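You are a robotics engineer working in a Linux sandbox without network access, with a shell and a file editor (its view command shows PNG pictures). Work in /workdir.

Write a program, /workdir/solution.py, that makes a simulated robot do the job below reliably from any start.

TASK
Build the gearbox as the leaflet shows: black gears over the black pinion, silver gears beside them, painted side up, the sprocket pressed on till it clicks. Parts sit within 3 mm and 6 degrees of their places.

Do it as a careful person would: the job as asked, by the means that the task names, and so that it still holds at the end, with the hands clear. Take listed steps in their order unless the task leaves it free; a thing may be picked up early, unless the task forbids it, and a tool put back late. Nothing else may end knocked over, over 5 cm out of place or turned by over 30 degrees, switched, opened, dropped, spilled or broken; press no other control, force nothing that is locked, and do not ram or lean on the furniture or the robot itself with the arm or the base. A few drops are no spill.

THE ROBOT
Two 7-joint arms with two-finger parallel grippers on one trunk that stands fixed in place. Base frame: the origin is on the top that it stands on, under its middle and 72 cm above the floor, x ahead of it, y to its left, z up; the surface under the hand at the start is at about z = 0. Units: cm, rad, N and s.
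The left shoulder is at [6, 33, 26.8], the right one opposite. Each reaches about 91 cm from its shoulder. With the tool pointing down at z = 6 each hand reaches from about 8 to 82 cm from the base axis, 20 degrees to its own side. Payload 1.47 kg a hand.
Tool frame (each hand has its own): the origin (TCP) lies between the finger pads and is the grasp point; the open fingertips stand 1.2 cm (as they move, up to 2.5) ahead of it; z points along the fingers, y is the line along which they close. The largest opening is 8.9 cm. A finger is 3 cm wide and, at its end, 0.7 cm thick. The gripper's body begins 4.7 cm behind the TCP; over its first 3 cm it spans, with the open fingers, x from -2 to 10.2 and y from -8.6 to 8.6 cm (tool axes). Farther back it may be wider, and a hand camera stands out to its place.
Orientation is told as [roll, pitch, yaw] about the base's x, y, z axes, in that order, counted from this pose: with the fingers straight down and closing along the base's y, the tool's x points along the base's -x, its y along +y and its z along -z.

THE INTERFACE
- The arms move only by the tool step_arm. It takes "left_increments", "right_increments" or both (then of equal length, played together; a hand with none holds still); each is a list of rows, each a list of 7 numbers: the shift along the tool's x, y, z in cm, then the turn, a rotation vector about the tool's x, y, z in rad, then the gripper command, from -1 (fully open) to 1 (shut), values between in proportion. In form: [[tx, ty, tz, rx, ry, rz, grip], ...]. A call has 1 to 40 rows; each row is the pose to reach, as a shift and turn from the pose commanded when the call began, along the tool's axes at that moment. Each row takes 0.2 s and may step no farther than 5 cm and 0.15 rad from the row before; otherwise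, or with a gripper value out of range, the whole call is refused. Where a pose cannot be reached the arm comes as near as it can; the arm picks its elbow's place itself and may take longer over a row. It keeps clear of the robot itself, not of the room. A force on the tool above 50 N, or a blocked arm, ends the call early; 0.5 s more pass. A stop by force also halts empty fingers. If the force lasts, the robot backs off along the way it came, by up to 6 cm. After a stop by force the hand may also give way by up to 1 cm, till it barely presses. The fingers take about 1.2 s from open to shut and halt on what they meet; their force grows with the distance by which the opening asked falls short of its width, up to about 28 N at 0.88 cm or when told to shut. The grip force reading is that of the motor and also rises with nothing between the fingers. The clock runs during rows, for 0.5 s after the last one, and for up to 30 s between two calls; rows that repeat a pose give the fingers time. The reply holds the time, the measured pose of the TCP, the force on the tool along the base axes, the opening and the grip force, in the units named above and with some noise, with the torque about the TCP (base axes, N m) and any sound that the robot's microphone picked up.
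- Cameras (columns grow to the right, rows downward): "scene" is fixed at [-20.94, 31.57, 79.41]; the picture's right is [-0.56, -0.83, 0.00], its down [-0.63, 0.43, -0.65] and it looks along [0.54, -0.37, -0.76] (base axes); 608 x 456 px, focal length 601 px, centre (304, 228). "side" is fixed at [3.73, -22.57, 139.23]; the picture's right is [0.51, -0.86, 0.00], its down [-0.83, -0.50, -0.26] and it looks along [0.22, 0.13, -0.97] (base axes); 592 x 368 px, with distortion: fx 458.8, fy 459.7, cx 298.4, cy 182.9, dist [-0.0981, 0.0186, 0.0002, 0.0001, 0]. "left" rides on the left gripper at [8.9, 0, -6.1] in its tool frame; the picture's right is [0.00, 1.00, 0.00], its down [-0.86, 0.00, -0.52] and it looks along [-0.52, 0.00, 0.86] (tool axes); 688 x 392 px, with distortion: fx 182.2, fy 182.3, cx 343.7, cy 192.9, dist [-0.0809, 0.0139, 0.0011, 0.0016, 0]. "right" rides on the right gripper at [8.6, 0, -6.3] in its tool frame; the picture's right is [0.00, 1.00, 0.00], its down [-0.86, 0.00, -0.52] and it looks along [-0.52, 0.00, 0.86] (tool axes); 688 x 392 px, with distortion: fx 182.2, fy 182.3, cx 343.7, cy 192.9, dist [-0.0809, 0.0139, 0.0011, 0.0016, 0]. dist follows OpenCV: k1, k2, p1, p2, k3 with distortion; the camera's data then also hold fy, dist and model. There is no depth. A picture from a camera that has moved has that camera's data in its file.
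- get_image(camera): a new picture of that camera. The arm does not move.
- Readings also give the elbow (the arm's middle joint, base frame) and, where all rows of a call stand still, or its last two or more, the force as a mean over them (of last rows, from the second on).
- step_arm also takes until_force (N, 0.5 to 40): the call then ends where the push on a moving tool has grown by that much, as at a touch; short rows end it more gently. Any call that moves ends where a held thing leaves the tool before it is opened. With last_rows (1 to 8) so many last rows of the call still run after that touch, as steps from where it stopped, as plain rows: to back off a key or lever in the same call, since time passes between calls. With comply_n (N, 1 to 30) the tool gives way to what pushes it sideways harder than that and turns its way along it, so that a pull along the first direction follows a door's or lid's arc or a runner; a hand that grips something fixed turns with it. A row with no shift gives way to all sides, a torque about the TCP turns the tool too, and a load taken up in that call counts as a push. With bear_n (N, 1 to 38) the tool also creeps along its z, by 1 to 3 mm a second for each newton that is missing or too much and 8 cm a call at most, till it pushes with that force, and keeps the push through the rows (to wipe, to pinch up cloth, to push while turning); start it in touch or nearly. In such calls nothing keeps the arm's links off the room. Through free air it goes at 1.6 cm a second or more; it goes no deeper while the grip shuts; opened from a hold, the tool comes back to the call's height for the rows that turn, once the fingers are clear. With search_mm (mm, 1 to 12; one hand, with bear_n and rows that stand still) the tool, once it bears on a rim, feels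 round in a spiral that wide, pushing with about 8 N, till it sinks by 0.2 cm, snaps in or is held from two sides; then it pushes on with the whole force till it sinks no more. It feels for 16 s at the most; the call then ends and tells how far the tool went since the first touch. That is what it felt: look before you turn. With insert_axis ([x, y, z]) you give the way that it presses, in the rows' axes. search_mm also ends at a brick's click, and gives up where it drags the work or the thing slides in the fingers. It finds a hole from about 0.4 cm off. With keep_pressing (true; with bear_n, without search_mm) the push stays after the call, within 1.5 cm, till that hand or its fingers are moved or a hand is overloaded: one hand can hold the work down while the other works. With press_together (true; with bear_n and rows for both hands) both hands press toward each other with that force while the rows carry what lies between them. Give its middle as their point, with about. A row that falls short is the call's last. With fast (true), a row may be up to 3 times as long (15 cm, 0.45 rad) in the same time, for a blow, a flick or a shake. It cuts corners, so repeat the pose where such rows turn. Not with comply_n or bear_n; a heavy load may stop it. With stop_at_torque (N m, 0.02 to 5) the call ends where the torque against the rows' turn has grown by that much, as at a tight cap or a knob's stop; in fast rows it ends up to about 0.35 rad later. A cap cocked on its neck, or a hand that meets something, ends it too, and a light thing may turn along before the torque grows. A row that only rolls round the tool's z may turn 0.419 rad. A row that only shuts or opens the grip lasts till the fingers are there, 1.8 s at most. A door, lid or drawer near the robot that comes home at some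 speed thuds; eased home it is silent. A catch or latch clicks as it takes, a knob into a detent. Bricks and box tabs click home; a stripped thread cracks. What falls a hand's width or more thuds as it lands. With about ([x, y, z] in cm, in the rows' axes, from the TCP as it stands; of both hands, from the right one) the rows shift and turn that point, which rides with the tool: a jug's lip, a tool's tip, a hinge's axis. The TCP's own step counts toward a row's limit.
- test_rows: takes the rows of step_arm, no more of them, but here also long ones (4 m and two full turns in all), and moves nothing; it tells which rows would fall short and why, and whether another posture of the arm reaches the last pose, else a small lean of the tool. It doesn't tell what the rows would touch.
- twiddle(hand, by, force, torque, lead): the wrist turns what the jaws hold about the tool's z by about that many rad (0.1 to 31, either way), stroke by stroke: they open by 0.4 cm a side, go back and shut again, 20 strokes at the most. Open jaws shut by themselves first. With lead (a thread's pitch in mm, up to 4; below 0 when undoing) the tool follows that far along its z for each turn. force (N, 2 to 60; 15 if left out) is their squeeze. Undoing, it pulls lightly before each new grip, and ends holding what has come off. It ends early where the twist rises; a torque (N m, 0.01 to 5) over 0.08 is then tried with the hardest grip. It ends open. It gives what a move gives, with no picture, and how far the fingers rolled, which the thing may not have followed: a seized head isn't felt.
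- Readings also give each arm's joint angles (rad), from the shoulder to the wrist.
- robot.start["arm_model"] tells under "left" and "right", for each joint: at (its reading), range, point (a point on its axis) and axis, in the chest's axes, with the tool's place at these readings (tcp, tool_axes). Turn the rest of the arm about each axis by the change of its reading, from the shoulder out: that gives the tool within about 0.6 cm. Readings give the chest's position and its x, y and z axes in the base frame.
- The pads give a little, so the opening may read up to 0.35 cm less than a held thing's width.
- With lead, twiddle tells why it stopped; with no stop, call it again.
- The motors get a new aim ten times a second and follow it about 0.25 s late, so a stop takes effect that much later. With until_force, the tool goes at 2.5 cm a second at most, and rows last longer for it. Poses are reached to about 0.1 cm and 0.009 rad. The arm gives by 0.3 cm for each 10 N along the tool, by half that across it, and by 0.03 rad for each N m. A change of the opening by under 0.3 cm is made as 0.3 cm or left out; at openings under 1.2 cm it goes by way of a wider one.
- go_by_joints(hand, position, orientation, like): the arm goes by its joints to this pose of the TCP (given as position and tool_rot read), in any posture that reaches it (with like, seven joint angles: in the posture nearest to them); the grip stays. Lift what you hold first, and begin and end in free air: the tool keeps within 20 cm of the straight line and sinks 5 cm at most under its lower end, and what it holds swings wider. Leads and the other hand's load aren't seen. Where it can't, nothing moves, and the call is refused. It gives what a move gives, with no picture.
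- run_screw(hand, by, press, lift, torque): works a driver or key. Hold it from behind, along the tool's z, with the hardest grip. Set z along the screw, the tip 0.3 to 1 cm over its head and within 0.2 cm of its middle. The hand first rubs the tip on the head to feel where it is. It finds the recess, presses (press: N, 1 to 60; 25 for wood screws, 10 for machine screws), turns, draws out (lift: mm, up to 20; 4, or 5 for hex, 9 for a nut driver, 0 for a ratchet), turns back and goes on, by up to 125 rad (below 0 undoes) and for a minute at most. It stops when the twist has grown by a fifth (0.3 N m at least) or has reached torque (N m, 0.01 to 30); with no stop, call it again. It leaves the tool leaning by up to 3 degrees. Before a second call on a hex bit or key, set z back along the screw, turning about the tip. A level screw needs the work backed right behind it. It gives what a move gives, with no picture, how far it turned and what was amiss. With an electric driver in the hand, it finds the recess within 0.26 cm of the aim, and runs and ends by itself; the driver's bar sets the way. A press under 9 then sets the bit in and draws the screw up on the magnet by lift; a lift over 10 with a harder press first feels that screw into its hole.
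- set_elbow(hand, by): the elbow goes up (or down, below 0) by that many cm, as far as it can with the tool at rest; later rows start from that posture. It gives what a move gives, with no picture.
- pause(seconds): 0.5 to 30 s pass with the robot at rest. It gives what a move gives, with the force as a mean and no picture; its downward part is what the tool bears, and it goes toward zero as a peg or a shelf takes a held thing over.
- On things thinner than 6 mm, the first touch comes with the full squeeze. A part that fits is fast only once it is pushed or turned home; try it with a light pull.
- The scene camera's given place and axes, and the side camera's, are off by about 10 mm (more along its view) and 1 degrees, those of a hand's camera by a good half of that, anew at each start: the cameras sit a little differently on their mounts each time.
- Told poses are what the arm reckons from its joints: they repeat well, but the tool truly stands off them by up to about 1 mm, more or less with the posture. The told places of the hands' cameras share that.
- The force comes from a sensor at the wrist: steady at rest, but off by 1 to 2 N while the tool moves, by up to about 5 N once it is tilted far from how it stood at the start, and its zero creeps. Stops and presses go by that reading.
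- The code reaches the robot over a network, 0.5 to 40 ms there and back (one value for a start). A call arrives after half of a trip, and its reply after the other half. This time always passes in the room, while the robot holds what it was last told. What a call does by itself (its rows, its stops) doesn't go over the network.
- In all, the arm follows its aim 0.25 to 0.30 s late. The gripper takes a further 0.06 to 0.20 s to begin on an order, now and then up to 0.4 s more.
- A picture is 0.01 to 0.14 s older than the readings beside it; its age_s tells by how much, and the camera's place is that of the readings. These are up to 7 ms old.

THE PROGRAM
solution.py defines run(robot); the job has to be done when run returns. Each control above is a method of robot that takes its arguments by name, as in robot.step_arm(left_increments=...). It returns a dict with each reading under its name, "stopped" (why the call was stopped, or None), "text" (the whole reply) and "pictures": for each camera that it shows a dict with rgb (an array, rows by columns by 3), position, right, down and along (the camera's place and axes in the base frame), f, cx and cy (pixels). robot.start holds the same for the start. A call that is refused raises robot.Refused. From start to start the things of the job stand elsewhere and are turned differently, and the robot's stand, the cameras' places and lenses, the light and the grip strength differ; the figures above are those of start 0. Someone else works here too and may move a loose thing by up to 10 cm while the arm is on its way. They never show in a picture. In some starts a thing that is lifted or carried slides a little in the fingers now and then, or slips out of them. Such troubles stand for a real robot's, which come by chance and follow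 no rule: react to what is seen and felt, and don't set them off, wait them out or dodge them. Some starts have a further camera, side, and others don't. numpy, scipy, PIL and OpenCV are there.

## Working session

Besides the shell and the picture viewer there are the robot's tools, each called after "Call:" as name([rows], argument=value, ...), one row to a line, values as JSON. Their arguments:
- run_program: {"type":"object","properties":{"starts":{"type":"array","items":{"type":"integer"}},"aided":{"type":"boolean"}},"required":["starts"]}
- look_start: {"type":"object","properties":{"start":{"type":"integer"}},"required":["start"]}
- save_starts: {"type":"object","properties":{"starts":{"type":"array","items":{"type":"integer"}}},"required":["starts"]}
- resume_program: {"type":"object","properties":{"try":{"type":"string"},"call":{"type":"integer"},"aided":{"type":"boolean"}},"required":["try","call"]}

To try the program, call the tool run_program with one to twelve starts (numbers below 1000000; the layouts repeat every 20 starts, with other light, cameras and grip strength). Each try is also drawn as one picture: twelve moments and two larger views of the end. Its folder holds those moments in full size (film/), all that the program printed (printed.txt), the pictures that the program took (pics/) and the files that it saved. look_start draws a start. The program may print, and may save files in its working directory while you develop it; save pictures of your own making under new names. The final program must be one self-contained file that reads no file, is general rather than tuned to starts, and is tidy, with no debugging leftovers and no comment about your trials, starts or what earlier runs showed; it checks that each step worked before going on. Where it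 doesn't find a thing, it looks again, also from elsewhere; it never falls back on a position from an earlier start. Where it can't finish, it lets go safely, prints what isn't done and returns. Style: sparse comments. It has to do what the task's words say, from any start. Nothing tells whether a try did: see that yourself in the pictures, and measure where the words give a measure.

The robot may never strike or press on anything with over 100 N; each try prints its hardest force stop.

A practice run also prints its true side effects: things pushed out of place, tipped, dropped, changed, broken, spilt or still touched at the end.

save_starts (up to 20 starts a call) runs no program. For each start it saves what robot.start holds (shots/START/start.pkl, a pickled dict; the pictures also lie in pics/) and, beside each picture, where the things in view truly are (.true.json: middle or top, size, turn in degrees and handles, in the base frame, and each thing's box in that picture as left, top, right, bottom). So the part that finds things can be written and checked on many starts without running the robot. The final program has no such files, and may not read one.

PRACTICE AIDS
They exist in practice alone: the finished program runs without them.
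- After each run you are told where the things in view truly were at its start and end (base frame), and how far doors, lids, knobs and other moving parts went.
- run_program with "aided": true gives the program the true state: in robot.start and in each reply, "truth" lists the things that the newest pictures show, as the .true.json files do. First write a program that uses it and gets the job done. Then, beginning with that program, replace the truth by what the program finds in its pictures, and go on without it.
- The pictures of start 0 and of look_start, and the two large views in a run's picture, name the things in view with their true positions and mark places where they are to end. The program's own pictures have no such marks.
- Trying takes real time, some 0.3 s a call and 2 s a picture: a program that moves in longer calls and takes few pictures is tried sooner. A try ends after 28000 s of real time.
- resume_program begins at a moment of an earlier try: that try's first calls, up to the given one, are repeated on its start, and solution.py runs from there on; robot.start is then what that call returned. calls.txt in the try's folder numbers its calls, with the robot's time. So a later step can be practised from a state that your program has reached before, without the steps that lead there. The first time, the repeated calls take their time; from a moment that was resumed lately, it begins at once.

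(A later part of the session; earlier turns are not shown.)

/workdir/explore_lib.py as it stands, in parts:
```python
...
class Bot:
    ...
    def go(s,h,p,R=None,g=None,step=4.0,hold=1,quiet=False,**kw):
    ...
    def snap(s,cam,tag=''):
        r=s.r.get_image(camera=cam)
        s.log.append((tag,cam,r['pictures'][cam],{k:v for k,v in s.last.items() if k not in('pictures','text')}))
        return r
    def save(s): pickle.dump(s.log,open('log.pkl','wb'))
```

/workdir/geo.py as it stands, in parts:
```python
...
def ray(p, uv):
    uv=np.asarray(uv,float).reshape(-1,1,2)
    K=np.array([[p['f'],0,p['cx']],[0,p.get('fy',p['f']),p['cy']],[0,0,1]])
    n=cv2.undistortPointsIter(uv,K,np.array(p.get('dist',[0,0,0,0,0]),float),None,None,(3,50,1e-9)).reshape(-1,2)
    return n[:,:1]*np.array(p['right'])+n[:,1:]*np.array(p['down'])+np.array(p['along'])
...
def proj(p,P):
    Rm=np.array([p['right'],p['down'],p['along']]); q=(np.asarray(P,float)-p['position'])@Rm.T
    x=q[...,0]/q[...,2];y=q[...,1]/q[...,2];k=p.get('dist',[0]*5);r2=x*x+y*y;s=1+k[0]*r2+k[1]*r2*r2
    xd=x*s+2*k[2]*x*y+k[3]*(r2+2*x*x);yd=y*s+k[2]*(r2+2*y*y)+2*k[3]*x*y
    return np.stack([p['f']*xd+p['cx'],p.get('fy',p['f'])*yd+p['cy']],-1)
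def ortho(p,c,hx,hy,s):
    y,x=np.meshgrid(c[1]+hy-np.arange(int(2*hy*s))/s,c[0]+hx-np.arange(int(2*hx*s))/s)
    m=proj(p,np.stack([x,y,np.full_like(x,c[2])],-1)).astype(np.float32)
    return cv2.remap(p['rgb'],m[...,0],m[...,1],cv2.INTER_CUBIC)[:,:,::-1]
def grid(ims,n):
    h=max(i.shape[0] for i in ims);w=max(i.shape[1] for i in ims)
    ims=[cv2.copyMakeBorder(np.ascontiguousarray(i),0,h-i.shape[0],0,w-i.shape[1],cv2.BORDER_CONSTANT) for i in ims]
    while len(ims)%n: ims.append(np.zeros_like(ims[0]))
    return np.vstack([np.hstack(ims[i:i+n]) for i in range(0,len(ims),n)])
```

```bash
cd /workdir; grep -v allow runs/003_start0/printed.txt | head -32 | cut -c1-200; grep allow runs/003_start0/printed.txt | head -13 | cut -c40-
```

```text
left -> [30. 35. 30.] err [-0.06  0.04  0.  ] [0. 0. 0.] None 2.2 [0.4, -0.1, 0.2] 8.88 [0.81, -1.047, -0.527, 2.477, -0.452, 1.641, -2.649]
right -> [30. -6. 20.] err [ 0.01  0.   -0.04] [0.002 0.002 0.002] None 3.8 [0.2, -0.5, 0.2] 8.88 [1.147, -0.349, -0.284, 2.463, -0.11, 1.018, -2.206]
right -> [30.02 -6.   20.  ] err [0.   0.01 0.01] [0.004 0.002 0.002] None 4.8 [0.3, -0.1, 0.1] 8.88 [1.147, -0.349, -0.284, 2.461, -0.11, 1.018, -2.208]
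right -> [30.04 -6.   20.  ] err [-0.02  0.01  0.  ] [0.004 0.002 0.002] None 5.8 [0.0, -0.2, 0.0] 8.88 [1.147, -0.349, -0.284, 2.461, -0.11, 1.018, -2.208]
right -> [30.06 -6.   20.  ] err [-0.04  0.01  0.01] [0.004 0.002 0.002] None 6.7 [0.2, -0.3, 0.0] 8.88 [1.147, -0.349, -0.284, 2.461, -0.11, 1.018, -2.208]
right -> [30.08 -6.   20.  ] err [0.07 0.03 0.  ] [0.004 0.002 0.002] None 7.7 [0.2, -0.5, -0.1] 8.88 [1.145, -0.346, -0.286, 2.457, -0.11, 1.018, -2.21]
right -> [30.1 -6.  20. ] err [0.04 0.03 0.  ] [0.004 0.002 0.002] None 8.7 [0.3, -0.3, 0.1] 8.88 [1.145, -0.346, -0.286, 2.457, -0.11, 1.018, -2.21]
right -> [30.12 -6.   20.  ] err [0.02 0.03 0.  ] [0.004 0.002 0.002] None 9.7 [0.1, -0.3, 0.0] 8.88 [1.145, -0.346, -0.286, 2.457, -0.11, 1.018, -2.21]
right -> [30.14 -6.   20.  ] err [0.   0.03 0.  ] [0.004 0.002 0.002] None 10.7 [0.0, -0.3, 0.2] 8.88 [1.145, -0.346, -0.286, 2.457, -0.11, 1.018, -2.21]
right -> [30.14 -6.   20.  ] err [0.   0.03 0.  ] [0.004 0.002 0.002] None 12.1 [0.2, -0.4, -0.1] 8.88 [1.145, -0.346, -0.286, 2.457, -0.11, 1.018, -2.21]
right -> [30.14 -6.   20.  ] err [0.   0.03 0.  ] [0.004 0.002 0.002] None 13.5 [0.2, -0.6, 0.0] 8.88 [1.145, -0.346, -0.286, 2.457, -0.11, 1.018, -2.21]
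right -> [30.14 -6.   20.  ] err [0.   0.03 0.  ] [0.004 0.002 0.002] None 14.8 [0.1, -0.4, -0.1] 8.88 [1.145, -0.346, -0.286, 2.457, -0.11, 1.018, -2.21]
right -> [30.14 -6.   20.  ] err [0.   0.03 0.  ] [ 0.004  0.002 -0.   ] None 15.8 [0.2, -0.4, 0.1] 8.88 [1.145, -0.346, -0.286, 2.457, -0.11, 1.018, -2.21]
right -> [30.14 -6.   20.  ] err [0.   0.03 0.  ] [ 0.004  0.002 -0.002] None 16.8 [0.1, -0.4, 0.3] 8.88 [1.145, -0.346, -0.286, 2.457, -0.11, 1.018, -2.21]
right -> [30.14 -6.   20.  ] err [0.   0.03 0.  ] [ 0.004  0.002 -0.004] None 17.8 [0.3, -0.3, 0.2] 8.88 [1.145, -0.346, -0.286, 2.457, -0.11, 1.018, -2.21]
right -> [30.14 -6.   20.  ] err [0.   0.03 0.  ] [0.004 0.002 0.002] None 18.8 [0.1, -0.2, 0.0] 8.88 [1.147, -0.346, -0.288, 2.457, -0.11, 1.018, -2.218]
right -> [30.14 -6.   20.  ] err [0.   0.03 0.  ] [ 0.004  0.002 -0.   ] None 19.8 [0.0, -0.1, 0.0] 8.88 [1.147, -0.346, -0.288, 2.457, -0.11, 1.018, -2.218]
left -> [30. 35. 30.] err [-0.03  0.01  0.02] [ 0.     0.    -0.002] None 20.8 [0.2, -0.1, 0.1] 8.88 [0.81, -1.047, -0.527, 2.475, -0.452, 1.639, -2.649]
right -> [31.3 -6.  16. ] err [ 0.   -0.05  0.02] [ 0.005 -0.001  0.002] None 22.0 [0.3, 0.0, 0.2] 8.88 [1.136, -0.26, -0.314, 2.508, -0.099, 0.88, -2.248]
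right -> [31.3 -6.  16. ] err [-0.01  0.07  0.04] [ 0.003 -0.003  0.003] None 23.4 [0.3, 0.1, -0.4] 8.88 [1.138, -0.044, -0.442, 2.272, 0.22, 1.187, -2.557]
right -> [30.09 -3.13 16.  ] err [-0.04  0.05  0.01] [ 0.003  0.003 -0.001] None 25.6 [0.3, -0.1, -0.1] 8.88 [1.215, -0.206, -0.318, 2.457, -0.079, 0.881, -2.986]
right -> [27.3 -2.  16. ] err [ 0.01  0.06 -0.01] [ 0.004 -0.    -0.003] None 27.6 [0.3, 0.0, 0.1] 8.88 [2.382, -0.862, -1.25, 2.416, -0.867, 1.234, -3.058]
right -> [27.3 -8.  16. ] err [ 0.02 -0.04  0.02] [ 0.004 -0.    -0.003] None 28.8 [0.2, 0.0, 0.2] 8.88 [2.187, -1.087, -1.136, 2.552, -0.955, 1.388, -3.06]
right -> [27.3 -2.  15. ] err [0.02 0.   0.04] [ 0.001  0.002 -0.002] None 30.3 [0.4, 0.1, -0.8] 8.88 [2.793, -0.759, -1.504, 2.154, -0.787, 1.548, -3.03]
right -> [24.63 -3.02 16.  ] err [ 0.77  0.29 -0.21] [-0.113 -0.046 -0.254] None 31.9 [0.3, -0.1, 0.0] 8.88 [3.058, -2.018, -0.92, 2.304, -1.459, 2.456, -3.058]
right -> [29.46 -2.63 18.  ] err [ 0.61 -0.7   0.02] [-0.111 -0.044 -0.254] None 34.7 [0.1, 0.3, -0.8] 8.88 [2.651, -1.595, -1.178, 2.114, -1.045, 1.895, -2.073]
right -> [31.3 -6.  18. ] err [-0.24 -1.04  0.53] [-0.116 -0.049 -0.251] None 37.1 [0.2, 0.3, -1.3] 8.88 [2.705, -1.218, -1.326, 2.005, -0.878, 1.974, -1.21]
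right -> [30.09 -8.87 16.  ] err [-0.91 -0.85  0.72] [-0.112 -0.043 -0.255] None 39.3 [0.2, -0.1, -0.2] 8.88 [2.302, -1.175, -1.147, 2.463, -1.016, 1.627, -0.396]
right -> [ 27.3 -10.   16. ] err [-1.01 -0.1   0.67] [-0.118 -0.043 -0.249] None 41.4 [0.4, 0.1, -0.5] 8.88 [2.21, -1.045, -1.082, 2.541, -0.906, 1.51, 0.358]
right -> [ 27.3 -10.   15. ] err [-1.03 -0.26  0.67] [-0.115 -0.042 -0.251] None 42.8 [0.0, -0.2, 0.9] 8.88 [1.913, -1.344, -1.054, 2.815, -1.143, 1.3, 0.321]
right -> [27.3 -6.  25. ] err [-0.36  0.86  0.15] [-0.112 -0.047 -0.255] None 46.0 [0.3, -0.1, -0.4] 8.88 [2.574, -1.176, -1.014, 2.224, -0.918, 1.847, -1.065]
right -> [ 30. -35.  30.] err [-7.88  1.82  3.41] [-0.113 -0.044 -0.252] None 48.4 [0.4, 0.1, -0.5] 8.88 [2.012, -1.602, -0.367, 2.37, -0.532, 2.429, -1.241]
ool's z of: [5.411, -0.873]"]
ool's z of: [5.585, -0.524]"]
ool's z of: [6.109, -0.175]"]
ool's z of: [6.283, -0.175]"]
ool's z of: [6.283, 0.0]"]
ool's z of: [6.283, -0.175]"]
s far as the arm can: row 5 (row 5: joint 1, 2, 7 at its end (1 is at the shoulder); short by 0.3 cm and 0.14 rad)', "right joints allow a turn about the tool's z of: [6.283, 0.0]"]
ool's z of: [6.109, -1.047]"]
ool's z of: [5.061, -2.094]"]
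ool's z of: [4.014, -2.793]"]
ool's z of: [3.142, -3.84]"]
ool's z of: [4.363, -3.491]"]
ool's z of: [4.712, -2.269]"]
```

```bash
cd /workdir; cat > tmp/ba.py <<'EOF'
import sys,time; sys.path.insert(0,'/workdir')
from geo import *
from scipy.optimize import least_squares
from scipy.spatial import cKDTree
R0=np.diag([-1.,1,-1])
def rpy(r,p,y): return Rot.from_euler('xyz',[r,p,y]).as_matrix()@R0
L=pickle.load(open(sys.argv[1]+'/log.pkl','rb'))
def feats(p,c,s=14,h=17):
    y,x=np.meshgrid(c[1]+h-np.arange(int(2*h*s))/s,c[0]+h-np.arange(int(2*h*s))/s)
    P=np.stack([x,y,np.full_like(x,c[2])],-1)
    m=proj(p,P).astype(np.float32)
    g=cv2.cvtColor(p['rgb'],cv2.COLOR_RGB2GRAY)
    im=cv2.remap(g,m[...,0],m[...,1],cv2.INTER_CUBIC)
    ok=(m[...,0]>3)&(m[...,0]<684)&(m[...,1]>3)&(m[...,1]<225)
    return im,ok,P,m
def corrected(p,x):
    Rm=np.array([p['right'],p['down'],p['along']]).T
    U,_,V=np.linalg.svd(Rm);Rm=U@V
    R2=Rm@Rot.from_rotvec(x[3:6]).as_matrix()
    return dict(p,position=p['position']+Rm@x[:3],right=R2[:,0],down=R2[:,1],along=R2[:,2])
def calib(ps,c,verbose=True):
    sift=cv2.SIFT_create(1500,contrastThreshold=0.008)
    F=[]
    for p in ps:
        im,ok,P,m=feats(p,c)
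        k,d=sift.detectAndCompute(im,cv2.erode(ok.astype(np.uint8),np.ones((9,9))))
        xy=np.array([q.pt for q in k],np.float32)-0.25
        uv=cv2.remap(m,xy[:,:1].copy(),xy[:,1:].copy(),cv2.INTER_LINEAR)[:,0]
        n=ray(dict(p,right=[1,0,0],down=[0,1,0],along=[0,0,1]),uv)
        F.append((xy,d,n/np.linalg.norm(n,axis=1,keepdims=True)))
    I=[];J=[];A=[];B=[]
    bf=cv2.BFMatcher()
    for i in range(len(ps)):
        for j in range(i):
            if np.linalg.norm(ps[i]['position']-ps[j]['position'])<3: continue
            for a,b in bf.knnMatch(F[i][1],F[j][1],k=2):
                if a.distance<0.75*b.distance and np.linalg.norm(F[i][0][a.queryIdx]-F[j][0][a.trainIdx])<70:
                    I.append(i);J.append(j);A.append(F[i][2][a.queryIdx]);B.append(F[j][2][a.trainIdx])
    I,J,A,B=map(np.array,(I,J,A,B))
    def res(x,pts=False):
        q=[corrected(p,x) for p in ps]
        O=np.array([p['position'] for p in q]);Rs=np.array([[p['right'],p['down'],p['along']] for p in q])
        a=np.einsum('ni,nij->nj',A,Rs[I]);b=np.einsum('ni,nij->nj',B,Rs[J])
        n=np.cross(a,b);nn=np.linalg.norm(n,axis=1);t=O[J]-O[I]
        if pts:
            s=np.einsum('ni,ni->n',np.cross(t,b),n)/nn**2
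            return O[I]+a*s[:,None]
        return np.einsum('ni,ni->n',t,n)/nn
    x=np.zeros(6)
    for sc in (0.5,0.15,0.05):
        x=least_squares(res,x,loss='cauchy',f_scale=sc,x_scale=[1,1,1,.03,.03,.03]).x
    r=res(x)
    if verbose: print(len(I),np.round(x[:3],3),np.round(np.degrees(x[3:]),3),'mad',np.median(abs(r)).round(3))
    return x,res(x,True)[abs(r)<0.05]
if __name__=='__main__':
  out={}
  for h in ('right','left'):
    E=[(p,r) for t,c,p,r in L if c==h and t=='cal']
    ps=[p for p,r in E]
    for p,r in E[:3]:
        R=rpy(*r[h+'_tool_rot']);print(np.round(R.T@(p['position']-r[h+'_position']),3),np.round(R.T@p['along'],4),np.round(R.T@p['right'],4))
    c=np.array([27.3,-6,1.5])
    t=time.time();x,P=calib(ps,c);print(time.time()-t)
    out[h]=x
    for z0 in (0,1.5):
        Q=P[abs(P[:,2]-z0)<0.4];w=np.linalg.lstsq(np.c_[Q[:,:2]-c[:2],np.ones(len(Q))],Q[:,2],rcond=None)[0];print(z0,len(Q),np.median(Q[:,2]).round(3),w.round(4))
    for sub in ([0,1,2,3,4,5],[7,8,9,10,11,12],[0,1,9,10,11],[0,1,2,3,6],[0,1,3,5,6,7,8]): print(sub,end=' ');calib([ps[i] for i in sub],c)
  pickle.dump(out,open('tmp/cal0.pkl','wb'))
EOF
python3 tmp/ba.py runs/003_start0
```

```text
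[ 8.664  0.099 -6.268] [-5.151e-01  1.000e-04  8.572e-01] [3.e-04 1.e+00 1.e-04]
[ 8.658  0.033 -6.269] [-5.153e-01  4.000e-04  8.570e-01] [-4.e-04  1.e+00 -8.e-04]
[ 8.599  0.071 -6.29 ] [-0.5159  0.0014  0.8566] [ 1.2e-03  1.0e+00 -8.0e-04]
7371 [ 0.064 -0.051 -0.152] [-0.13   0.419 -0.226] mad 0.052
2.033029079437256
0 1344 -0.049 [ 0.0054 -0.0036  0.0196]
1.5 217 1.628 [0.0034 0.0029 1.5599]
[0, 1, 2, 3, 4, 5] 1719 [ 0.082  0.017 -0.154] [-0.1    0.284 -0.254] mad 0.037
[7, 8, 9, 10, 11, 12] 1582 [ 0.056 -0.082  0.016] [-0.161  0.456 -0.304] mad 0.043
[0, 1, 9, 10, 11] 1190 [ 0.133  0.064 -0.009] [ 0.217  0.191 -0.33 ] mad 0.039
[0, 1, 2, 3, 6] 994 [0.081 0.066 0.13 ] [-0.105  0.261 -0.246] mad 0.038
[0, 1, 3, 5, 6, 7, 8] 1794 [ 0.111 -0.025 -0.244] [-0.292  0.24  -0.219] mad 0.046
[ 8.90e+00  4.00e-03 -6.14e+00] [-5.150e-01 -7.000e-04  8.572e-01] [0.001  1.     0.0013]
[ 8.943 -0.035 -6.125] [-5.139e-01  1.000e-04  8.579e-01] [-1.2e-03  1.0e+00 -9.0e-04]
[ 8.920e+00 -4.000e-03 -6.137e+00] [-0.5157  0.0022  0.8567] [-1.0e-04  1.0e+00 -2.6e-03]
4986 [-0.327  1.034 -0.204] [ 0.317  0.34  -0.018] mad 0.048
2.096250534057617
0 372 0.08 [0.0017 0.0004 0.0892]
1.5 89 1.61 [8.7000e-03 9.0000e-04 1.5534e+00]
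[0, 1, 2, 3, 4, 5] 934 [-0.348  1.117 -0.353] [ 0.47   0.401 -0.106] mad 0.051
[7, 8, 9, 10, 11, 12] 1218 [-0.367  1.01  -0.178] [0.306 0.4   0.073] mad 0.044
[0, 1, 9, 10, 11] 915 [-0.3    1.084  0.324] [ 0.502  0.396 -0.306] mad 0.044
[0, 1, 2, 3, 6] 703 [-0.027  0.833  8.114] [13.847 -9.224 46.405] mad 0.033
[0, 1, 3, 5, 6, 7, 8] 1414 [-0.33   1.137 -0.149] [ 0.533  0.361 -0.06 ] mad 0.049
```

```bash
cd /workdir; cat > tmp/g1.py <<'EOF'
import sys; sys.path.insert(0,'/workdir'); sys.path.insert(0,'/workdir/tmp')
sys.argv=['', 'runs/003_start0']
from ba import *
cal=pickle.load(open('tmp/cal0.pkl','rb'))
ps=[corrected(p,cal[c]) for t,c,p,r in L if t=='cal']
def sweep(ps,c,h,zs,s=25):
    out=[]
    for z in zs:
        ims=[cv2.cvtColor(np.ascontiguousarray(ortho(p,[c[0],c[1],z],h,h,s)),cv2.COLOR_BGR2GRAY).astype(np.float32) for p in ps]
        ims=[i-cv2.GaussianBlur(i,(0,0),5) for i in ims]
        ims=[i/i.std() for i in ims]
        out.append(np.mean(np.mean(ims,0)**2))
    return zs[int(np.argmax(out))],max(out)
use=[ps[i] for i in (0,1,2,3,5,9,10,11,13,15,16,19)]
ims=[]
for name,c,h,zs in (('A',(27.4,-1.6),1.3,np.arange(3,6,.05)),('B',(27.3,-5.7),1.3,np.arange(3,6,.05)),('C',(27.3,-10.7),1.3,np.arange(3,6,.05)),('P1',(27.4,2.2),1.2,np.arange(9,12,.05)),('P2',(27.3,-14.3),1.2,np.arange(9,12,.05)),('lug',(33.6,1.5),.9,np.arange(3,6,.05))):
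    z,sc=sweep(use,c,h,zs);print(name,z,sc)
    im=np.median([ortho(p,[c[0],c[1],z],2,2,75) for p in use],0).astype(np.uint8)
    for k in range(-2,3):
        cv2.line(im,(150+75*k,0),(150+75*k,12),(0,0,255));cv2.line(im,(0,150+75*k),(12,150+75*k),(0,0,255))
    im[148:152,148:152]=(0,0,255)
    ims.append(im)
cv2.imwrite('tmp/a.png',grid(ims,3))
EOF
python3 tmp/g1.py
```

```text
A 3.9499999999999966 0.61612874
B 4.049999999999996 0.6303957
C 4.099999999999996 0.60119647
P1 10.650000000000023 0.33049002
P2 10.850000000000026 0.36117905
lug 3.899999999999997 0.74420017
```

View /workdir/tmp/a.png

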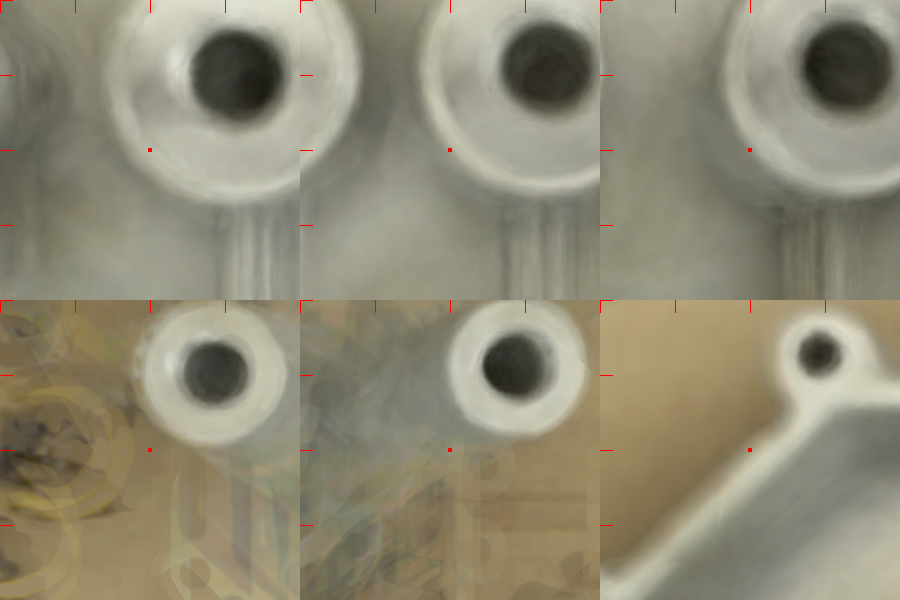

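```bash
cd /workdir; cat explore_lib.py > solution.py; cat >> solution.py <<'EOF'
def run(robot):
    b=Bot(robot)
    b.go('left',[30,35,30],rpy(0,0,0))
    h='right'
    b.go(h,[30,-6,20],rpy(0,0,0))
    for i in range(0,8):
        b.go(h,[30+0.02*i,-6,20]); p=b.snap(h,'nudge')['pictures'][h]; print(p['position'],p['along'],p['right'])
    def around(h,c,z,tag,yaws,back=3,pit=0):
        for yaw in yaws:
            R=Rot.from_euler('z',yaw).as_matrix()@rpy(0,pit,0)
            p=np.array([c[0]+back*np.cos(yaw),c[1]+back*np.sin(yaw),z])
            q=b.cmd[h][0]
            if np.linalg.norm(q[:2]-p[:2])>9:
                b.go(h,[q[0],q[1],18],quiet=True); b.go(h,[p[0],p[1],18],R,quiet=True)
            b.go(h,p,R,quiet=True); b.snap(h,tag)
    Y=(0,-1.0,-2.1,-3.14)
    around(h,(28.4,-7),15,'case',Y+(-4.0,),4)
    around(h,(44,-6),17,'rack',Y[::-1],-3)
    around(h,(44,-6),16,'rack',Y,4)
    around(h,(43,-30),8,'bridge',Y[::-1])
    around(h,(35.5,-29),7,'gears',Y)
    around(h,(28,-41),7,'sprocket',Y[::-1])
    around(h,(24,-26),8,'dowel',Y)
    b.go(h,[30,-30,25],rpy(0,0,0))
    h='left'
    Y=(0,1.0,2.1,3.14)
    around(h,(32,15),8,'gl',Y)
    around(h,(46,19),7,'gl2',Y[::-1])
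    around(h,(18,17),6,'gl3',Y)
    b.save()
EOF
```

```text
(no output)
```

Call:
run_program(starts=[0])

```text
start 0: the program ran to its end; ended at 129 s after 115 calls; force stops 0; side effects: none; picture: runs/004_start0/film.png
truly, at the start (base frame, cm): pinion shaft middle [44.0, 0.0, 6.6], turned -90.0 degrees; plain shaft middle [44.0, -6.0, 7.3], turned -90.0 degrees; red ringed silver gear middle [16.5, 20.1, 0.7], turned -167.0 degrees; yellow ringed silver gear middle [33.5, 10.5, 2.2], turned -90.0 degrees; yellow ringed black gear middle [27.6, 13.0, 2.2], turned 110.0 degrees; blue ringed silver gear middle [36.4, 18.4, 2.2], turned 47.0 degrees; blue ringed black gear middle [33.6, -34.7, 2.2], turned -85.0 degrees; green ringed silver gear middle [36.5, -24.2, 2.2], turned 25.0 degrees; green ringed black gear middle [45.4, 16.5, 2.2], turned -76.0 degrees; bronze spacer middle [50.2, 23.3, 1.9], turned -117.0 degrees; dowel pin middle [24.0, -22.8, 3.0], turned -90.0 degrees; ball bearing middle [49.1, -28.0, 2.0], turned 12.0 degrees; bronze spacer middle [18.6, 11.6, 0.4], turned 45.0 degrees; dowel pin middle [24.0, -27.0, 3.0], turned -90.0 degrees; ball bearing middle [20.3, -25.6, 1.4], turned 82.0 degrees; shift drum middle [44.0, -12.5, 6.8], turned -90.0 degrees
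truly, at the end (base frame, cm): pinion shaft middle [44.0, 0.0, 6.6], turned -90.0 degrees; plain shaft middle [44.0, -6.0, 7.3], turned -90.0 degrees; red ringed silver gear middle [16.5, 20.1, 0.7], turned -167.0 degrees; yellow ringed silver gear middle [33.5, 10.5, 2.2], turned -90.0 degrees; yellow ringed black gear middle [27.6, 13.0, 2.2], turned 110.0 degrees; blue ringed silver gear middle [36.4, 18.4, 2.2], turned 47.0 degrees; blue ringed black gear middle [33.6, -34.7, 2.2], turned -85.0 degrees; green ringed silver gear middle [31.1, -23.3, 2.2], turned 23.0 degrees; green ringed black gear middle [45.4, 16.5, 2.2], turned -76.0 degrees; bronze spacer middle [50.2, 23.3, 1.9], turned -117.0 degrees; dowel pin middle [24.0, -22.8, 3.0], turned -90.0 degrees; ball bearing middle [49.1, -28.0, 2.0], turned 12.0 degrees; bronze spacer middle [18.6, 11.6, 0.4], turned 45.0 degrees; dowel pin middle [24.0, -27.0, 3.0], turned -90.0 degrees; ball bearing middle [20.3, -25.6, 1.4], turned 82.0 degrees; shift drum middle [44.0, -12.5, 6.8], turned -90.0 degrees
left -> [30. 35. 30.] err [-0.06 -0.01 -0.01] [ 0.     0.    -0.002] None 2.0 [0.3, -0.2, 0.1] 8.88 [0.81, -1.047, -0.527, 2.477, -0.452, 1.639, -2.649]
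right -> [30. -6. 20.] err [ 0.01 -0.02 -0.02] [0.004 0.    0.   ] None 3.6 [0.2, -0.1, -0.1] 8.88 [1.145, -0.351, -0.284, 2.463, -0.11, 1.018, -2.206]
right -> [30. -6. 20.] err [ 0.05 -0.02  0.02] [0.004 0.    0.   ] None 4.6 [0.1, -0.1, 0.1] 8.88 [1.145, -0.351, -0.284, 2.463, -0.11, 1.018, -2.206]
[21.4  -5.97 26.32] [ 0.5147  0.0032 -0.8574] [-2.0e-04  1.0e+00  3.6e-03]
right -> [30.02 -6.   20.  ] err [ 0.03 -0.03  0.01] [0.004 0.    0.   ] None 5.6 [0.1, 0.0, 0.1] 8.88 [1.145, -0.351, -0.284, 2.463, -0.11, 1.018, -2.206]
[21.4  -5.97 26.31] [ 0.5146  0.003  -0.8575] [-2.0e-04  1.0e+00  3.4e-03]
right -> [30.04 -6.   20.  ] err [ 0.01 -0.03  0.01] [0.004 0.    0.   ] None 6.6 [0.3, 0.0, 0.0] 8.88 [1.145, -0.351, -0.284, 2.463, -0.11, 1.018, -2.206]
[21.4  -5.97 26.31] [ 0.5146  0.003  -0.8575] [-2.0e-04  1.0e+00  3.5e-03]
right -> [30.06 -6.   20.  ] err [0.07 0.04 0.01] [0.004 0.    0.   ] None 7.7 [0.3, -0.3, -0.2] 8.88 [1.147, -0.347, -0.286, 2.459, -0.11, 1.016, -2.208]
[21.44 -5.89 26.3 ] [ 0.5145  0.0027 -0.8575] [0.     1.     0.0032]
right -> [30.08 -6.   20.  ] err [0.04 0.04 0.01] [0.004 0.    0.   ] None 8.7 [0.2, -0.2, 0.0] 8.88 [1.147, -0.347, -0.286, 2.459, -0.11, 1.016, -2.208]
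[21.44 -5.9  26.3 ] [ 0.5145  0.0028 -0.8575] [0.     1.     0.0033]
right -> [30.1 -6.  20. ] err [0.02 0.04 0.01] [0.004 0.    0.   ] None 9.7 [0.4, -0.3, -0.2] 8.88 [1.147, -0.347, -0.286, 2.459, -0.11, 1.016, -2.208]
[21.44 -5.9  26.3 ] [ 0.5145  0.0028 -0.8575] [0.     1.     0.0032]
right -> [30.12 -6.   20.  ] err [0.   0.04 0.01] [0.004 0.    0.   ] None 10.7 [0.2, -0.2, 0.0] 8.88 [1.147, -0.347, -0.286, 2.459, -0.11, 1.016, -2.208]
[21.44 -5.9  26.3 ] [ 0.5145  0.0028 -0.8575] [0.     1.     0.0033]
right -> [30.14 -6.   20.  ] err [ 0.04 -0.02  0.  ] [0.004 0.    0.   ] None 11.7 [0.0, -0.1, 0.1] 8.88 [1.145, -0.347, -0.288, 2.459, -0.11, 1.016, -2.21]
[21.51 -5.96 26.32] [ 0.5146  0.003  -0.8574] [-0.      1.      0.0034]
right -> [ 30. -30.  25.] err [-0.13  0.12 -0.09] [ 0.005 -0.005 -0.004] None 91.1 [0.5, -0.1, -0.1] 8.88 [1.859, -1.763, -0.689, 2.517, -0.897, 2.206, -1.765]
```

```bash
cd /workdir; cat > tmp/g2.py <<'EOF'
import sys; sys.path.insert(0,'/workdir'); sys.path.insert(0,'/workdir/tmp')
sys.argv=['', 'runs/004_start0']
from ba import *
V=lambda tag:[p for t,c,p,r in L if t==tag]
if __name__=='__main__':
    for tag,c in (('case',(28,-7,1.5)),('rack',(40,-6,1.5)),('bridge',(43,-30,1.5)),('gears',(35,-29,1.5)),('dowel',(24,-26,1.5)),('gl',(32,15,1.5)),('gl2',(46,19,1.5)),('gl3',(18,17,0))):
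        print(tag,end=' ');x,P=calib(V(tag),np.array(c))
        print('   z', [np.median(P[abs(P[:,2]-z0)<0.5,2]).round(3) for z0 in (0,1.5)])
    xr=calib(V('bridge')+V('gears')+V('dowel')+V('sprocket'),np.array([33,-30,1.5]))
    xl=calib(V('gl')+V('gl2')+V('gl3'),np.array([32,17,1.5]))
    for x,P in (xr,xl): print('   z', [np.median(P[abs(P[:,2]-z0)<0.5,2]).round(3) for z0 in (0,1.5)])
    pickle.dump({'right':xr[0],'left':xl[0]},open('tmp/cal0b.pkl','wb'))
EOF
python3 tmp/g2.py 2>/dev/null
```

```text
case 852 [ 1.0000e-03 -7.5930e+00  2.1454e+01] [-18.177 -13.744  -3.713] mad 0.021
   z [np.float64(nan), np.float64(nan)]
rack 1184 [ 0.06   0.857 -1.482] [-0.003  0.387 -0.121] mad 0.055
   z [np.float64(nan), np.float64(1.503)]
bridge 154 [-8.0000e-03 -1.9185e+01  4.2668e+01] [ -15.892  -21.897 -107.058] mad 0.008
   z [np.float64(nan), np.float64(nan)]
gears 126 [-0.039 -4.932 19.07 ] [ 22.303   6.692 -31.33 ] mad 0.005
   z [np.float64(nan), np.float64(nan)]
dowel 243 [-0.053 -7.176 22.82 ] [ -3.635 -30.28   33.418] mad 0.012
   z [np.float64(nan), np.float64(nan)]
gl 100 [-0.06   5.609  2.047] [ -4.939  45.01  -28.17 ] mad 0.014
   z [np.float64(nan), np.float64(nan)]
gl2 102 [0.006 3.437 5.737] [-15.026 -29.965  73.722] mad 0.004
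   z [np.float64(nan), np.float64(nan)]
gl3 129 [-0.024  2.47   7.366] [  5.338 -25.25   49.633] mad 0.014
   z [np.float64(nan), np.float64(nan)]
1948 [ 0.068 -2.421  4.019] [ 0.168  0.357 -0.207] mad 0.091
535 [-0.348 -1.939  4.73 ] [0.5   0.295 0.107] mad 0.342
   z [np.float64(0.052), np.float64(nan)]
   z [np.float64(nan), np.float64(nan)]
```

```bash
cd /workdir; cat > tmp/ba2.py <<'EOF'
import sys,time; sys.path.insert(0,'/workdir')
from geo import *
from scipy.optimize import least_squares
def corrected(p,x):
    Rm=np.array([p['right'],p['down'],p['along']]).T
    U,_,V=np.linalg.svd(Rm);Rm=U@V
    R2=Rm@Rot.from_rotvec(x[3:6]).as_matrix()
    return dict(p,position=p['position']+Rm@x[:3],right=R2[:,0],down=R2[:,1],along=R2[:,2])
def feats(p,c,s=14,h=19):
    y,x=np.meshgrid(c[1]+h-np.arange(int(2*h*s))/s,c[0]+h-np.arange(int(2*h*s))/s)
    P=np.stack([x,y,np.full_like(x,c[2])],-1)
    m=proj(p,P).astype(np.float32)
    g=cv2.cvtColor(p['rgb'],cv2.COLOR_RGB2GRAY)
    im=cv2.remap(g,m[...,0],m[...,1],cv2.INTER_CUBIC)
    ok=(m[...,0]>3)&(m[...,0]<684)&(m[...,1]>3)&(m[...,1]<225)&((P-p['position'])@p['along']>3)
    return im,ok,P,m
def matches(ps,c):
    sift=cv2.SIFT_create(1500,contrastThreshold=0.008)
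    F=[]
    for p in ps:
        im,ok,P,m=feats(p,c)
        k,d=sift.detectAndCompute(im,cv2.erode(ok.astype(np.uint8),np.ones((9,9))))
        xy=np.array([q.pt for q in k],np.float32)-0.25
        uv=cv2.remap(m,xy[:,:1].copy(),xy[:,1:].copy(),cv2.INTER_LINEAR)[:,0]
        n=ray(dict(p,right=[1,0,0],down=[0,1,0],along=[0,0,1]),uv)
        F.append((xy,d,n/np.linalg.norm(n,axis=1,keepdims=True)))
    I=[];J=[];A=[];B=[]
    bf=cv2.BFMatcher()
    for i in range(len(ps)):
        for j in range(i):
            if np.linalg.norm(ps[i]['position']-ps[j]['position'])<3: continue
            for a,b in bf.knnMatch(F[i][1],F[j][1],k=2):
                if a.distance<0.75*b.distance and np.linalg.norm(F[i][0][a.queryIdx]-F[j][0][a.trainIdx])<70:
                    I.append(i);J.append(j);A.append(F[i][2][a.queryIdx]);B.append(F[j][2][a.trainIdx])
    return tuple(map(np.array,(I,J,A,B)))
def solve(ps,M,free=0,verbose=True):
    I,J,A,B=M;n=len(ps)
    def res(x,pts=False):
        q=[corrected(p,x) for p in ps]
        O=np.array([p['position'] for p in q]);Rs=np.array([[p['right'],p['down'],p['along']] for p in q])
        if free:
            e=x[6:].reshape(n,6);O=O+e[:,:3];Rs=Rs@Rot.from_rotvec(e[:,3:]/30).as_matrix().transpose(0,2,1)
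        a=np.einsum('ni,nij->nj',A,Rs[I]);b=np.einsum('ni,nij->nj',B,Rs[J])
        t=O[J]-O[I];ta=np.cross(t,a);tb=np.cross(t,b)
        if pts:
            nn=np.cross(a,b);return O[I]+a*((tb*nn).sum(1)/(nn*nn).sum(1))[:,None]
        r=182*(ta*b).sum(1)/np.sqrt((ta*ta).sum(1)+(tb*tb).sum(1))
        return r
    x=np.zeros(6+6*n*bool(free))
    for sc in (3,1,0.3):
      for it in range(3):
        w=1/np.sqrt(1+(res(x)/sc)**2)
        x=least_squares(lambda x:np.r_[w*res(x)/0.3,x[:3]/0.3,x[6:]/(free or 1)],x,method='lm',max_nfev=3*len(x)+3).x
    r=res(x);P=res(x,True)[abs(r)<0.5]
    if verbose: print(len(I),np.round(x[:3],3),np.round(np.degrees(x[3:6]),3),'mad',np.median(abs(r)).round(3),'z',[float(np.median(P[abs(P[:,2]-z0)<0.5,2]).round(3)) for z0 in (0,1.5)])
    if free and verbose>1: print(x[6:].reshape(n,6).round(3))
    return x
if __name__=='__main__':
    L=pickle.load(open('runs/003_start0/log.pkl','rb'))
    for h in ('right','left'):
        ps=[p for t,c,p,r in L if c==h and t=='cal']
        M=matches(ps,np.array([27.3,-6,1.5]))
        solve(ps,M);solve(ps,M,0.01,2)
        for sub in ([0,1,2,3,4,5],[7,8,9,10,11,12],[0,1,9,10,11],[0,1,2,3,6],[0,1,3,5,6,7,8]):
            q=[ps[i] for i in sub];print(sub,end=' ');solve(q,matches(q,np.array([27.3,-6,1.5])))
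EOF
python3 tmp/ba2.py
```

```text
7561 [ 0.074 -0.048 -0.21 ] [-0.111  0.405 -0.258] mad 0.253 z [-0.102, 1.708]
7561 [ 0.09   0.022 -0.107] [-0.003  0.345 -0.205] mad 0.161 z [0.032, 1.619]
[[-0.008 -0.044  0.02  -0.041 -0.     0.011]
 [-0.007 -0.029 -0.003 -0.048  0.008 -0.005]
 [ 0.006 -0.032  0.    -0.029 -0.013  0.005]
 [-0.016 -0.001 -0.017 -0.003  0.015  0.014]
 [ 0.003  0.003  0.01   0.012 -0.008  0.006]
 [-0.021  0.002 -0.022  0.001  0.027  0.011]
 [-0.013  0.024 -0.02   0.019  0.008 -0.036]
 [ 0.008  0.023  0.01   0.018  0.002 -0.035]
 [-0.002 -0.014 -0.028  0.005  0.    -0.001]
 [ 0.002  0.014  0.004  0.014 -0.005  0.003]
 [-0.003  0.01  -0.004  0.011 -0.001  0.017]
 [ 0.024  0.019  0.033  0.022 -0.02   0.004]
 [ 0.026  0.026  0.016  0.025 -0.027  0.006]]
[0, 1, 2, 3, 4, 5] 1656 [ 0.099  0.014 -0.213] [-0.113  0.259 -0.309] mad 0.185 z [-0.105, 1.675]
[7, 8, 9, 10, 11, 12] 1684 [ 0.061 -0.081 -0.016] [-0.136  0.441 -0.306] mad 0.2 z [-0.04, 1.789]
[0, 1, 9, 10, 11] 1212 [ 0.114 -0.034 -0.411] [ 0.073  0.268 -0.337] mad 0.198 z [-0.327, 1.687]
[0, 1, 2, 3, 6] 972 [ 0.126 -0.014 -0.272] [-0.151  0.189 -0.307] mad 0.182 z [-0.204, 1.762]
[0, 1, 3, 5, 6, 7, 8] 1769 [ 0.111 -0.016 -0.368] [-0.242  0.253 -0.256] mad 0.239 z [-0.064, 1.735]
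5198 [-0.329  1.035 -0.273] [ 0.321  0.334 -0.014] mad 0.246 z [0.02, 1.683]
5198 [-0.317  1.065 -0.26 ] [0.406 0.299 0.013] mad 0.211 z [0.007, 1.698]
[[-0.025 -0.016  0.004 -0.015  0.018 -0.   ]
 [ 0.01   0.005  0.     0.003 -0.004 -0.005]
 [-0.012 -0.003  0.004 -0.001  0.007  0.005]
 [-0.003  0.     0.017  0.003 -0.003  0.004]
 [-0.005  0.003 -0.004 -0.     0.004  0.002]
 [ 0.004 -0.007  0.002 -0.003 -0.006 -0.005]
 [-0.002  0.012 -0.012  0.008 -0.002  0.004]
 [ 0.     0.001  0.01   0.001  0.005 -0.007]
 [ 0.018 -0.002 -0.    -0.003 -0.014 -0.003]
 [-0.009 -0.01   0.    -0.005  0.003  0.006]
 [ 0.002  0.001 -0.017  0.004 -0.001  0.007]
 [ 0.011  0.009 -0.007  0.006 -0.006 -0.006]
 [ 0.01   0.006  0.003  0.008 -0.01   0.001]]
[0, 1, 2, 3, 4, 5] 1019 [-0.327  1.079 -0.467] [ 0.373  0.334 -0.11 ] mad 0.259 z [-0.032, 1.737]
[7, 8, 9, 10, 11, 12] 1195 [-0.381  1.    -0.226] [0.293 0.42  0.09 ] mad 0.215 z [0.031, 1.686]
[0, 1, 9, 10, 11] 956 [-0.355  1.042 -0.352] [ 0.338  0.43  -0.185] mad 0.225 z [0.056, 1.749]
[0, 1, 2, 3, 6] 741 [-0.349  1.095 -0.372] [ 0.275  0.407 -0.252] mad 0.241 z [0.188, 1.582]
[0, 1, 3, 5, 6, 7, 8] 1434 [-0.316  1.108 -0.301] [ 0.464  0.298 -0.051] mad 0.252 z [-0.055, 1.641]
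```

```bash
cd /workdir; cat > tmp/g3.py <<'EOF'
import sys; sys.path.insert(0,'/workdir'); sys.path.insert(0,'/workdir/tmp')
from ba2 import *
from scipy.optimize import minimize
from scipy.ndimage import maximum_filter
cal={'right':np.r_[0.09,0.02,-0.11,np.radians([0,0.345,-0.205])],'left':np.r_[-0.32,1.065,-0.26,np.radians([0.4,0.3,0.01])]}
L=pickle.load(open('runs/004_start0/log.pkl','rb'))+pickle.load(open('runs/003_start0/log.pkl','rb'))
def V(*tags): return [dict(corrected(p,cal[c]),f32=p['rgb'].astype(np.float32)) for t,c,p,r in L if t in tags]
def rz(ps,c,rs,zs,n=36):
    a=np.arange(n)*2*np.pi/n
    Z,R_,A=np.meshgrid(zs,rs,a,indexing='ij')
    P=np.stack([c[0]+R_*np.cos(A),c[1]+R_*np.sin(A),Z],-1)
    S=[]
    for p in ps:
        m=proj(p,P).astype(np.float32).reshape(len(zs),-1,2)
        v=cv2.remap(p['f32'],m[...,0],m[...,1],cv2.INTER_CUBIC).reshape(len(zs),len(rs),n,3)
        S.append(np.gradient(np.sqrt(np.maximum(v,0)+5),axis=1))
    S=np.array(S)
    return np.linalg.norm(S.mean((0,3)),axis=-1)*np.sign(S.mean((0,3,4)))
def vis(ps,c,z,maxang=42):
    o=[]
    for p in ps:
        uv=proj(p,[c[0],c[1],z]);d=np.array([c[0],c[1],z])-p['position']
        if 20<uv[1]<215 and abs(uv[0]-344)<200 and np.degrees(np.arctan2(np.hypot(*d[:2]),-d[2]))<maxang: o.append(p)
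    return o
def study(name,ps,c,rmax,z0,z1,fix=False):
    ps=vis(ps,c,(z0+z1)/2)
    rs=np.arange(0.1,rmax,0.025);zs=np.arange(z0,z1,0.05)
    if not fix:
        c=minimize(lambda c:-(rz(ps,c,rs[::2],zs[::3],18)**4).sum()**.25,c,method='Nelder-Mead',options=dict(initial_simplex=np.array(c)+[[0,0],[.15,0],[0,.15]],xatol=0.005,fatol=1)).x
    M=rz(ps,c,rs,zs);A=abs(M)
    pk=np.argwhere((A==maximum_filter(A,(9,5)))&(A>0.22*A.max()))
    print(name,len(ps),np.round(c,2),' '.join(f'(r{rs[j]:.2f} z{zs[i]:.2f} {M[i,j]*10:+.1f})' for i,j in sorted(pk,key=lambda q:q[1])))
if __name__=='__main__':
  C=V('case','cal');G=V('gl','gl2','gl3');Rr=V('gears','bridge','dowel','sprocket')
  study('A',C,(28.4,-2.75),2.1,3,5);study('B',C,(28.4,-6.95),2.1,3,5);study('C',C,(28.4,-12),2.1,3,5)
  study('P1',C,(28.4,1.35),1.3,10,11.6);study('P2',C,(28.4,-15.2),1.3,10,11.6)
  study('redS',G,(16.5,20.1),3.4,0,2);study('yelS',G,(33.5,10.5),3,1.5,3.5);study('yelB',G,(27.6,13),2.2,1.5,3.5);study('bluS',G,(36.4,18.4),2.7,1.5,3.5)
  study('grnB',G,(45.4,16.5),2.8,1.5,3.5);study('bluB',Rr,(33.6,-34.7),2.4,1.5,3.5);study('grnS',V('gears','dowel'),(31.1,-23.3),2.3,1.5,3.5)
  study('spacer',G,(50.2,23.3),1.5,1.3,2.8);study('spacer',G,(18.6,11.6),1.5,-.2,1.3);study('bearing',Rr,(49.1,-28),2,1.4,3)
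  study('dowel',Rr,(24,-22.8),.8,2.8,4.6);study('dowel',Rr,(24,-27),.8,2.8,4.6)
  K=V('rack')
  study('pin top',K,(44,0),1.1,10.4,12,1);study('plain top',K,(44,-6),1.1,10.4,13.2,1);study('drum top',K,(44,-12.5),2,9.4,12.2,1)
  study('pin bot',K,(44,0),1.8,3,6,1);study('plain bot',K,(44,-6),1.5,3,6,1)
  ims=[ortho(p,[43,-32,3],4,11,40) for p in V('bridge')[1:4:2]]+[ortho(p,[28,-41,2.5],4,11,40) for p in V('sprocket')[3:]]+[ortho(p,[28.4,-7,3.95],8,14,31) for p in V('cal')[12:13]]
  cv2.imwrite('tmp/a.png',grid(ims,2))
EOF
python3 tmp/g3.py
```

```text
A 31 [28.39 -2.81] (r0.60 z4.05 +11.9) (r1.67 z4.20 -5.0)
B 31 [28.39 -7.01] (r0.60 z4.10 +11.6) (r1.67 z4.20 -4.8)
C 30 [ 28.4 -12. ] (r0.60 z4.10 +11.4) (r1.67 z4.25 -5.9)
P1 17 [28.4  1.2] (r0.15 z11.20 +3.4) (r0.40 z10.75 +12.2) (r0.95 z10.85 -4.6)
P2 18 [ 28.42 -15.2 ] (r0.40 z10.80 +15.8) (r0.95 z10.85 -7.2)
redS 4 [16.41 20.05] (r0.10 z0.30 +5.4) (r0.77 z1.35 +22.2) (r1.12 z1.40 -15.1) (r1.57 z1.05 +12.2) (r2.77 z1.05 -5.3)
yelS 4 [33.4  10.46] (r0.72 z1.85 +5.4) (r0.77 z2.90 +20.2) (r1.10 z2.90 -8.9) (r1.55 z2.60 +5.6) (r2.42 z2.55 -6.4)
yelB 4 [27.55 12.96] (r0.77 z2.90 +5.3) (r1.12 z2.80 +18.7) (r1.50 z2.55 -22.4) (r1.77 z2.45 +6.1) (r1.80 z1.95 +5.9)
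bluS 4 [36.32 18.35] (r0.62 z2.55 +6.7) (r0.77 z2.80 +21.2) (r1.10 z2.85 -16.9) (r1.57 z2.50 +12.5) (r2.15 z2.50 -7.2)
grnB 4 [45.34 16.45] (r0.47 z2.20 -3.3) (r0.62 z1.90 -3.8) (r0.80 z2.75 +7.2) (r1.15 z2.75 +13.5) (r1.60 z2.55 -14.3) (r2.47 z2.10 +6.7) (r2.47 z2.45 +7.0)
bluB 5 [ 33.54 -34.61] (r0.45 z2.00 -2.4) (r0.50 z3.35 +2.5) (r0.77 z2.90 +9.8) (r0.85 z2.10 +4.0) (r1.07 z2.50 +8.0) (r1.15 z2.70 +8.8) (r1.60 z2.60 -10.8) (r1.77 z2.35 -4.3) (r2.07 z1.65 +4.6) (r2.10 z2.20 +5.4)
grnS 6 [ 30.95 -23.21] (r0.25 z1.85 -2.2) (r0.45 z2.55 +2.0) (r0.67 z1.80 +3.3) (r0.77 z2.80 +8.9) (r1.10 z2.85 -8.0) (r1.57 z2.50 +5.2) (r1.75 z2.45 -3.5) (r1.97 z2.50 -2.2)
spacer 2 [50.1 23.2] (r0.80 z2.15 +19.1) (r1.07 z1.45 +5.7) (r1.10 z2.20 -12.4)
spacer 4 [18.52 11.58] (r0.80 z0.65 +15.8) (r0.92 z0.05 +3.7) (r1.10 z0.65 -9.7)
bearing 3 [ 49.06 -27.95] (r0.77 z2.25 +17.8) (r1.00 z2.30 -18.4) (r1.40 z2.25 +12.8) (r1.57 z2.25 -12.0)
dowel 4 [ 23.71 -22.53] (r0.10 z3.85 -8.0) (r0.25 z2.80 +3.0) (r0.30 z4.55 -2.2)
dowel 4 [ 23.71 -26.76] (r0.10 z3.90 -8.5) (r0.37 z3.05 +2.9) (r0.55 z2.80 +2.0) (r0.57 z3.30 +2.2)
pin top 6 [44  0] (r0.10 z10.75 +1.1) (r0.30 z10.40 -2.1) (r0.45 z11.65 -1.6) (r0.67 z11.15 -4.6) (r0.87 z11.50 -1.1)
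plain top 4 [44 -6] (r0.10 z10.65 +1.9) (r0.12 z13.15 +1.4) (r0.17 z11.15 -1.6) (r0.20 z10.45 +1.8) (r0.22 z12.95 +1.4) (r0.27 z12.10 +2.5) (r0.32 z12.70 +2.3) (r0.35 z11.55 -2.0) (r0.37 z10.40 +2.6) (r0.47 z11.90 -2.4) (r0.55 z11.40 +1.7) (r0.62 z10.65 -2.0) (r0.62 z12.30 -2.0) (r0.67 z11.50 -1.9) (r0.75 z11.05 -1.5) (r0.77 z12.70 -1.3) (r0.82 z11.70 +2.0) (r0.97 z11.75 -1.1) (r1.07 z12.00 -1.0)
drum top 2 [ 44.  -12.5] (r0.10 z10.30 +2.2) (r0.10 z10.65 +1.1) (r0.12 z11.05 +1.6) (r0.27 z10.75 -4.0) (r0.40 z11.50 +1.4) (r0.47 z9.75 +1.6) (r0.62 z11.35 -4.7) (r0.65 z9.45 +1.6) (r1.20 z10.40 +1.1) (r1.32 z9.40 +1.1) (r1.50 z9.75 +2.9) (r1.70 z9.40 +1.5)
pin bot 8 [44  0] (r0.10 z3.00 +0.8) (r0.50 z3.40 -0.9) (r0.67 z4.00 -1.0) (r0.72 z5.50 -1.1) (r0.77 z3.00 +0.6) (r1.02 z4.95 -2.0) (r1.37 z4.45 +2.6) (r1.52 z4.75 +2.7) (r1.77 z5.85 +1.0)
plain bot 8 [44 -6] (r0.10 z4.90 +0.3) (r0.22 z4.20 -0.3) (r0.55 z3.15 +0.5) (r0.70 z3.85 +0.4) (r0.77 z5.70 +0.2) (r0.80 z4.90 +0.2) (r0.82 z4.50 +0.3) (r0.87 z5.15 +0.2) (r0.87 z5.95 +0.2) (r1.17 z5.80 +0.4) (r1.20 z3.65 +0.9) (r1.30 z5.35 +0.5) (r1.40 z5.05 +0.7) (r1.40 z5.95 +0.4)
```

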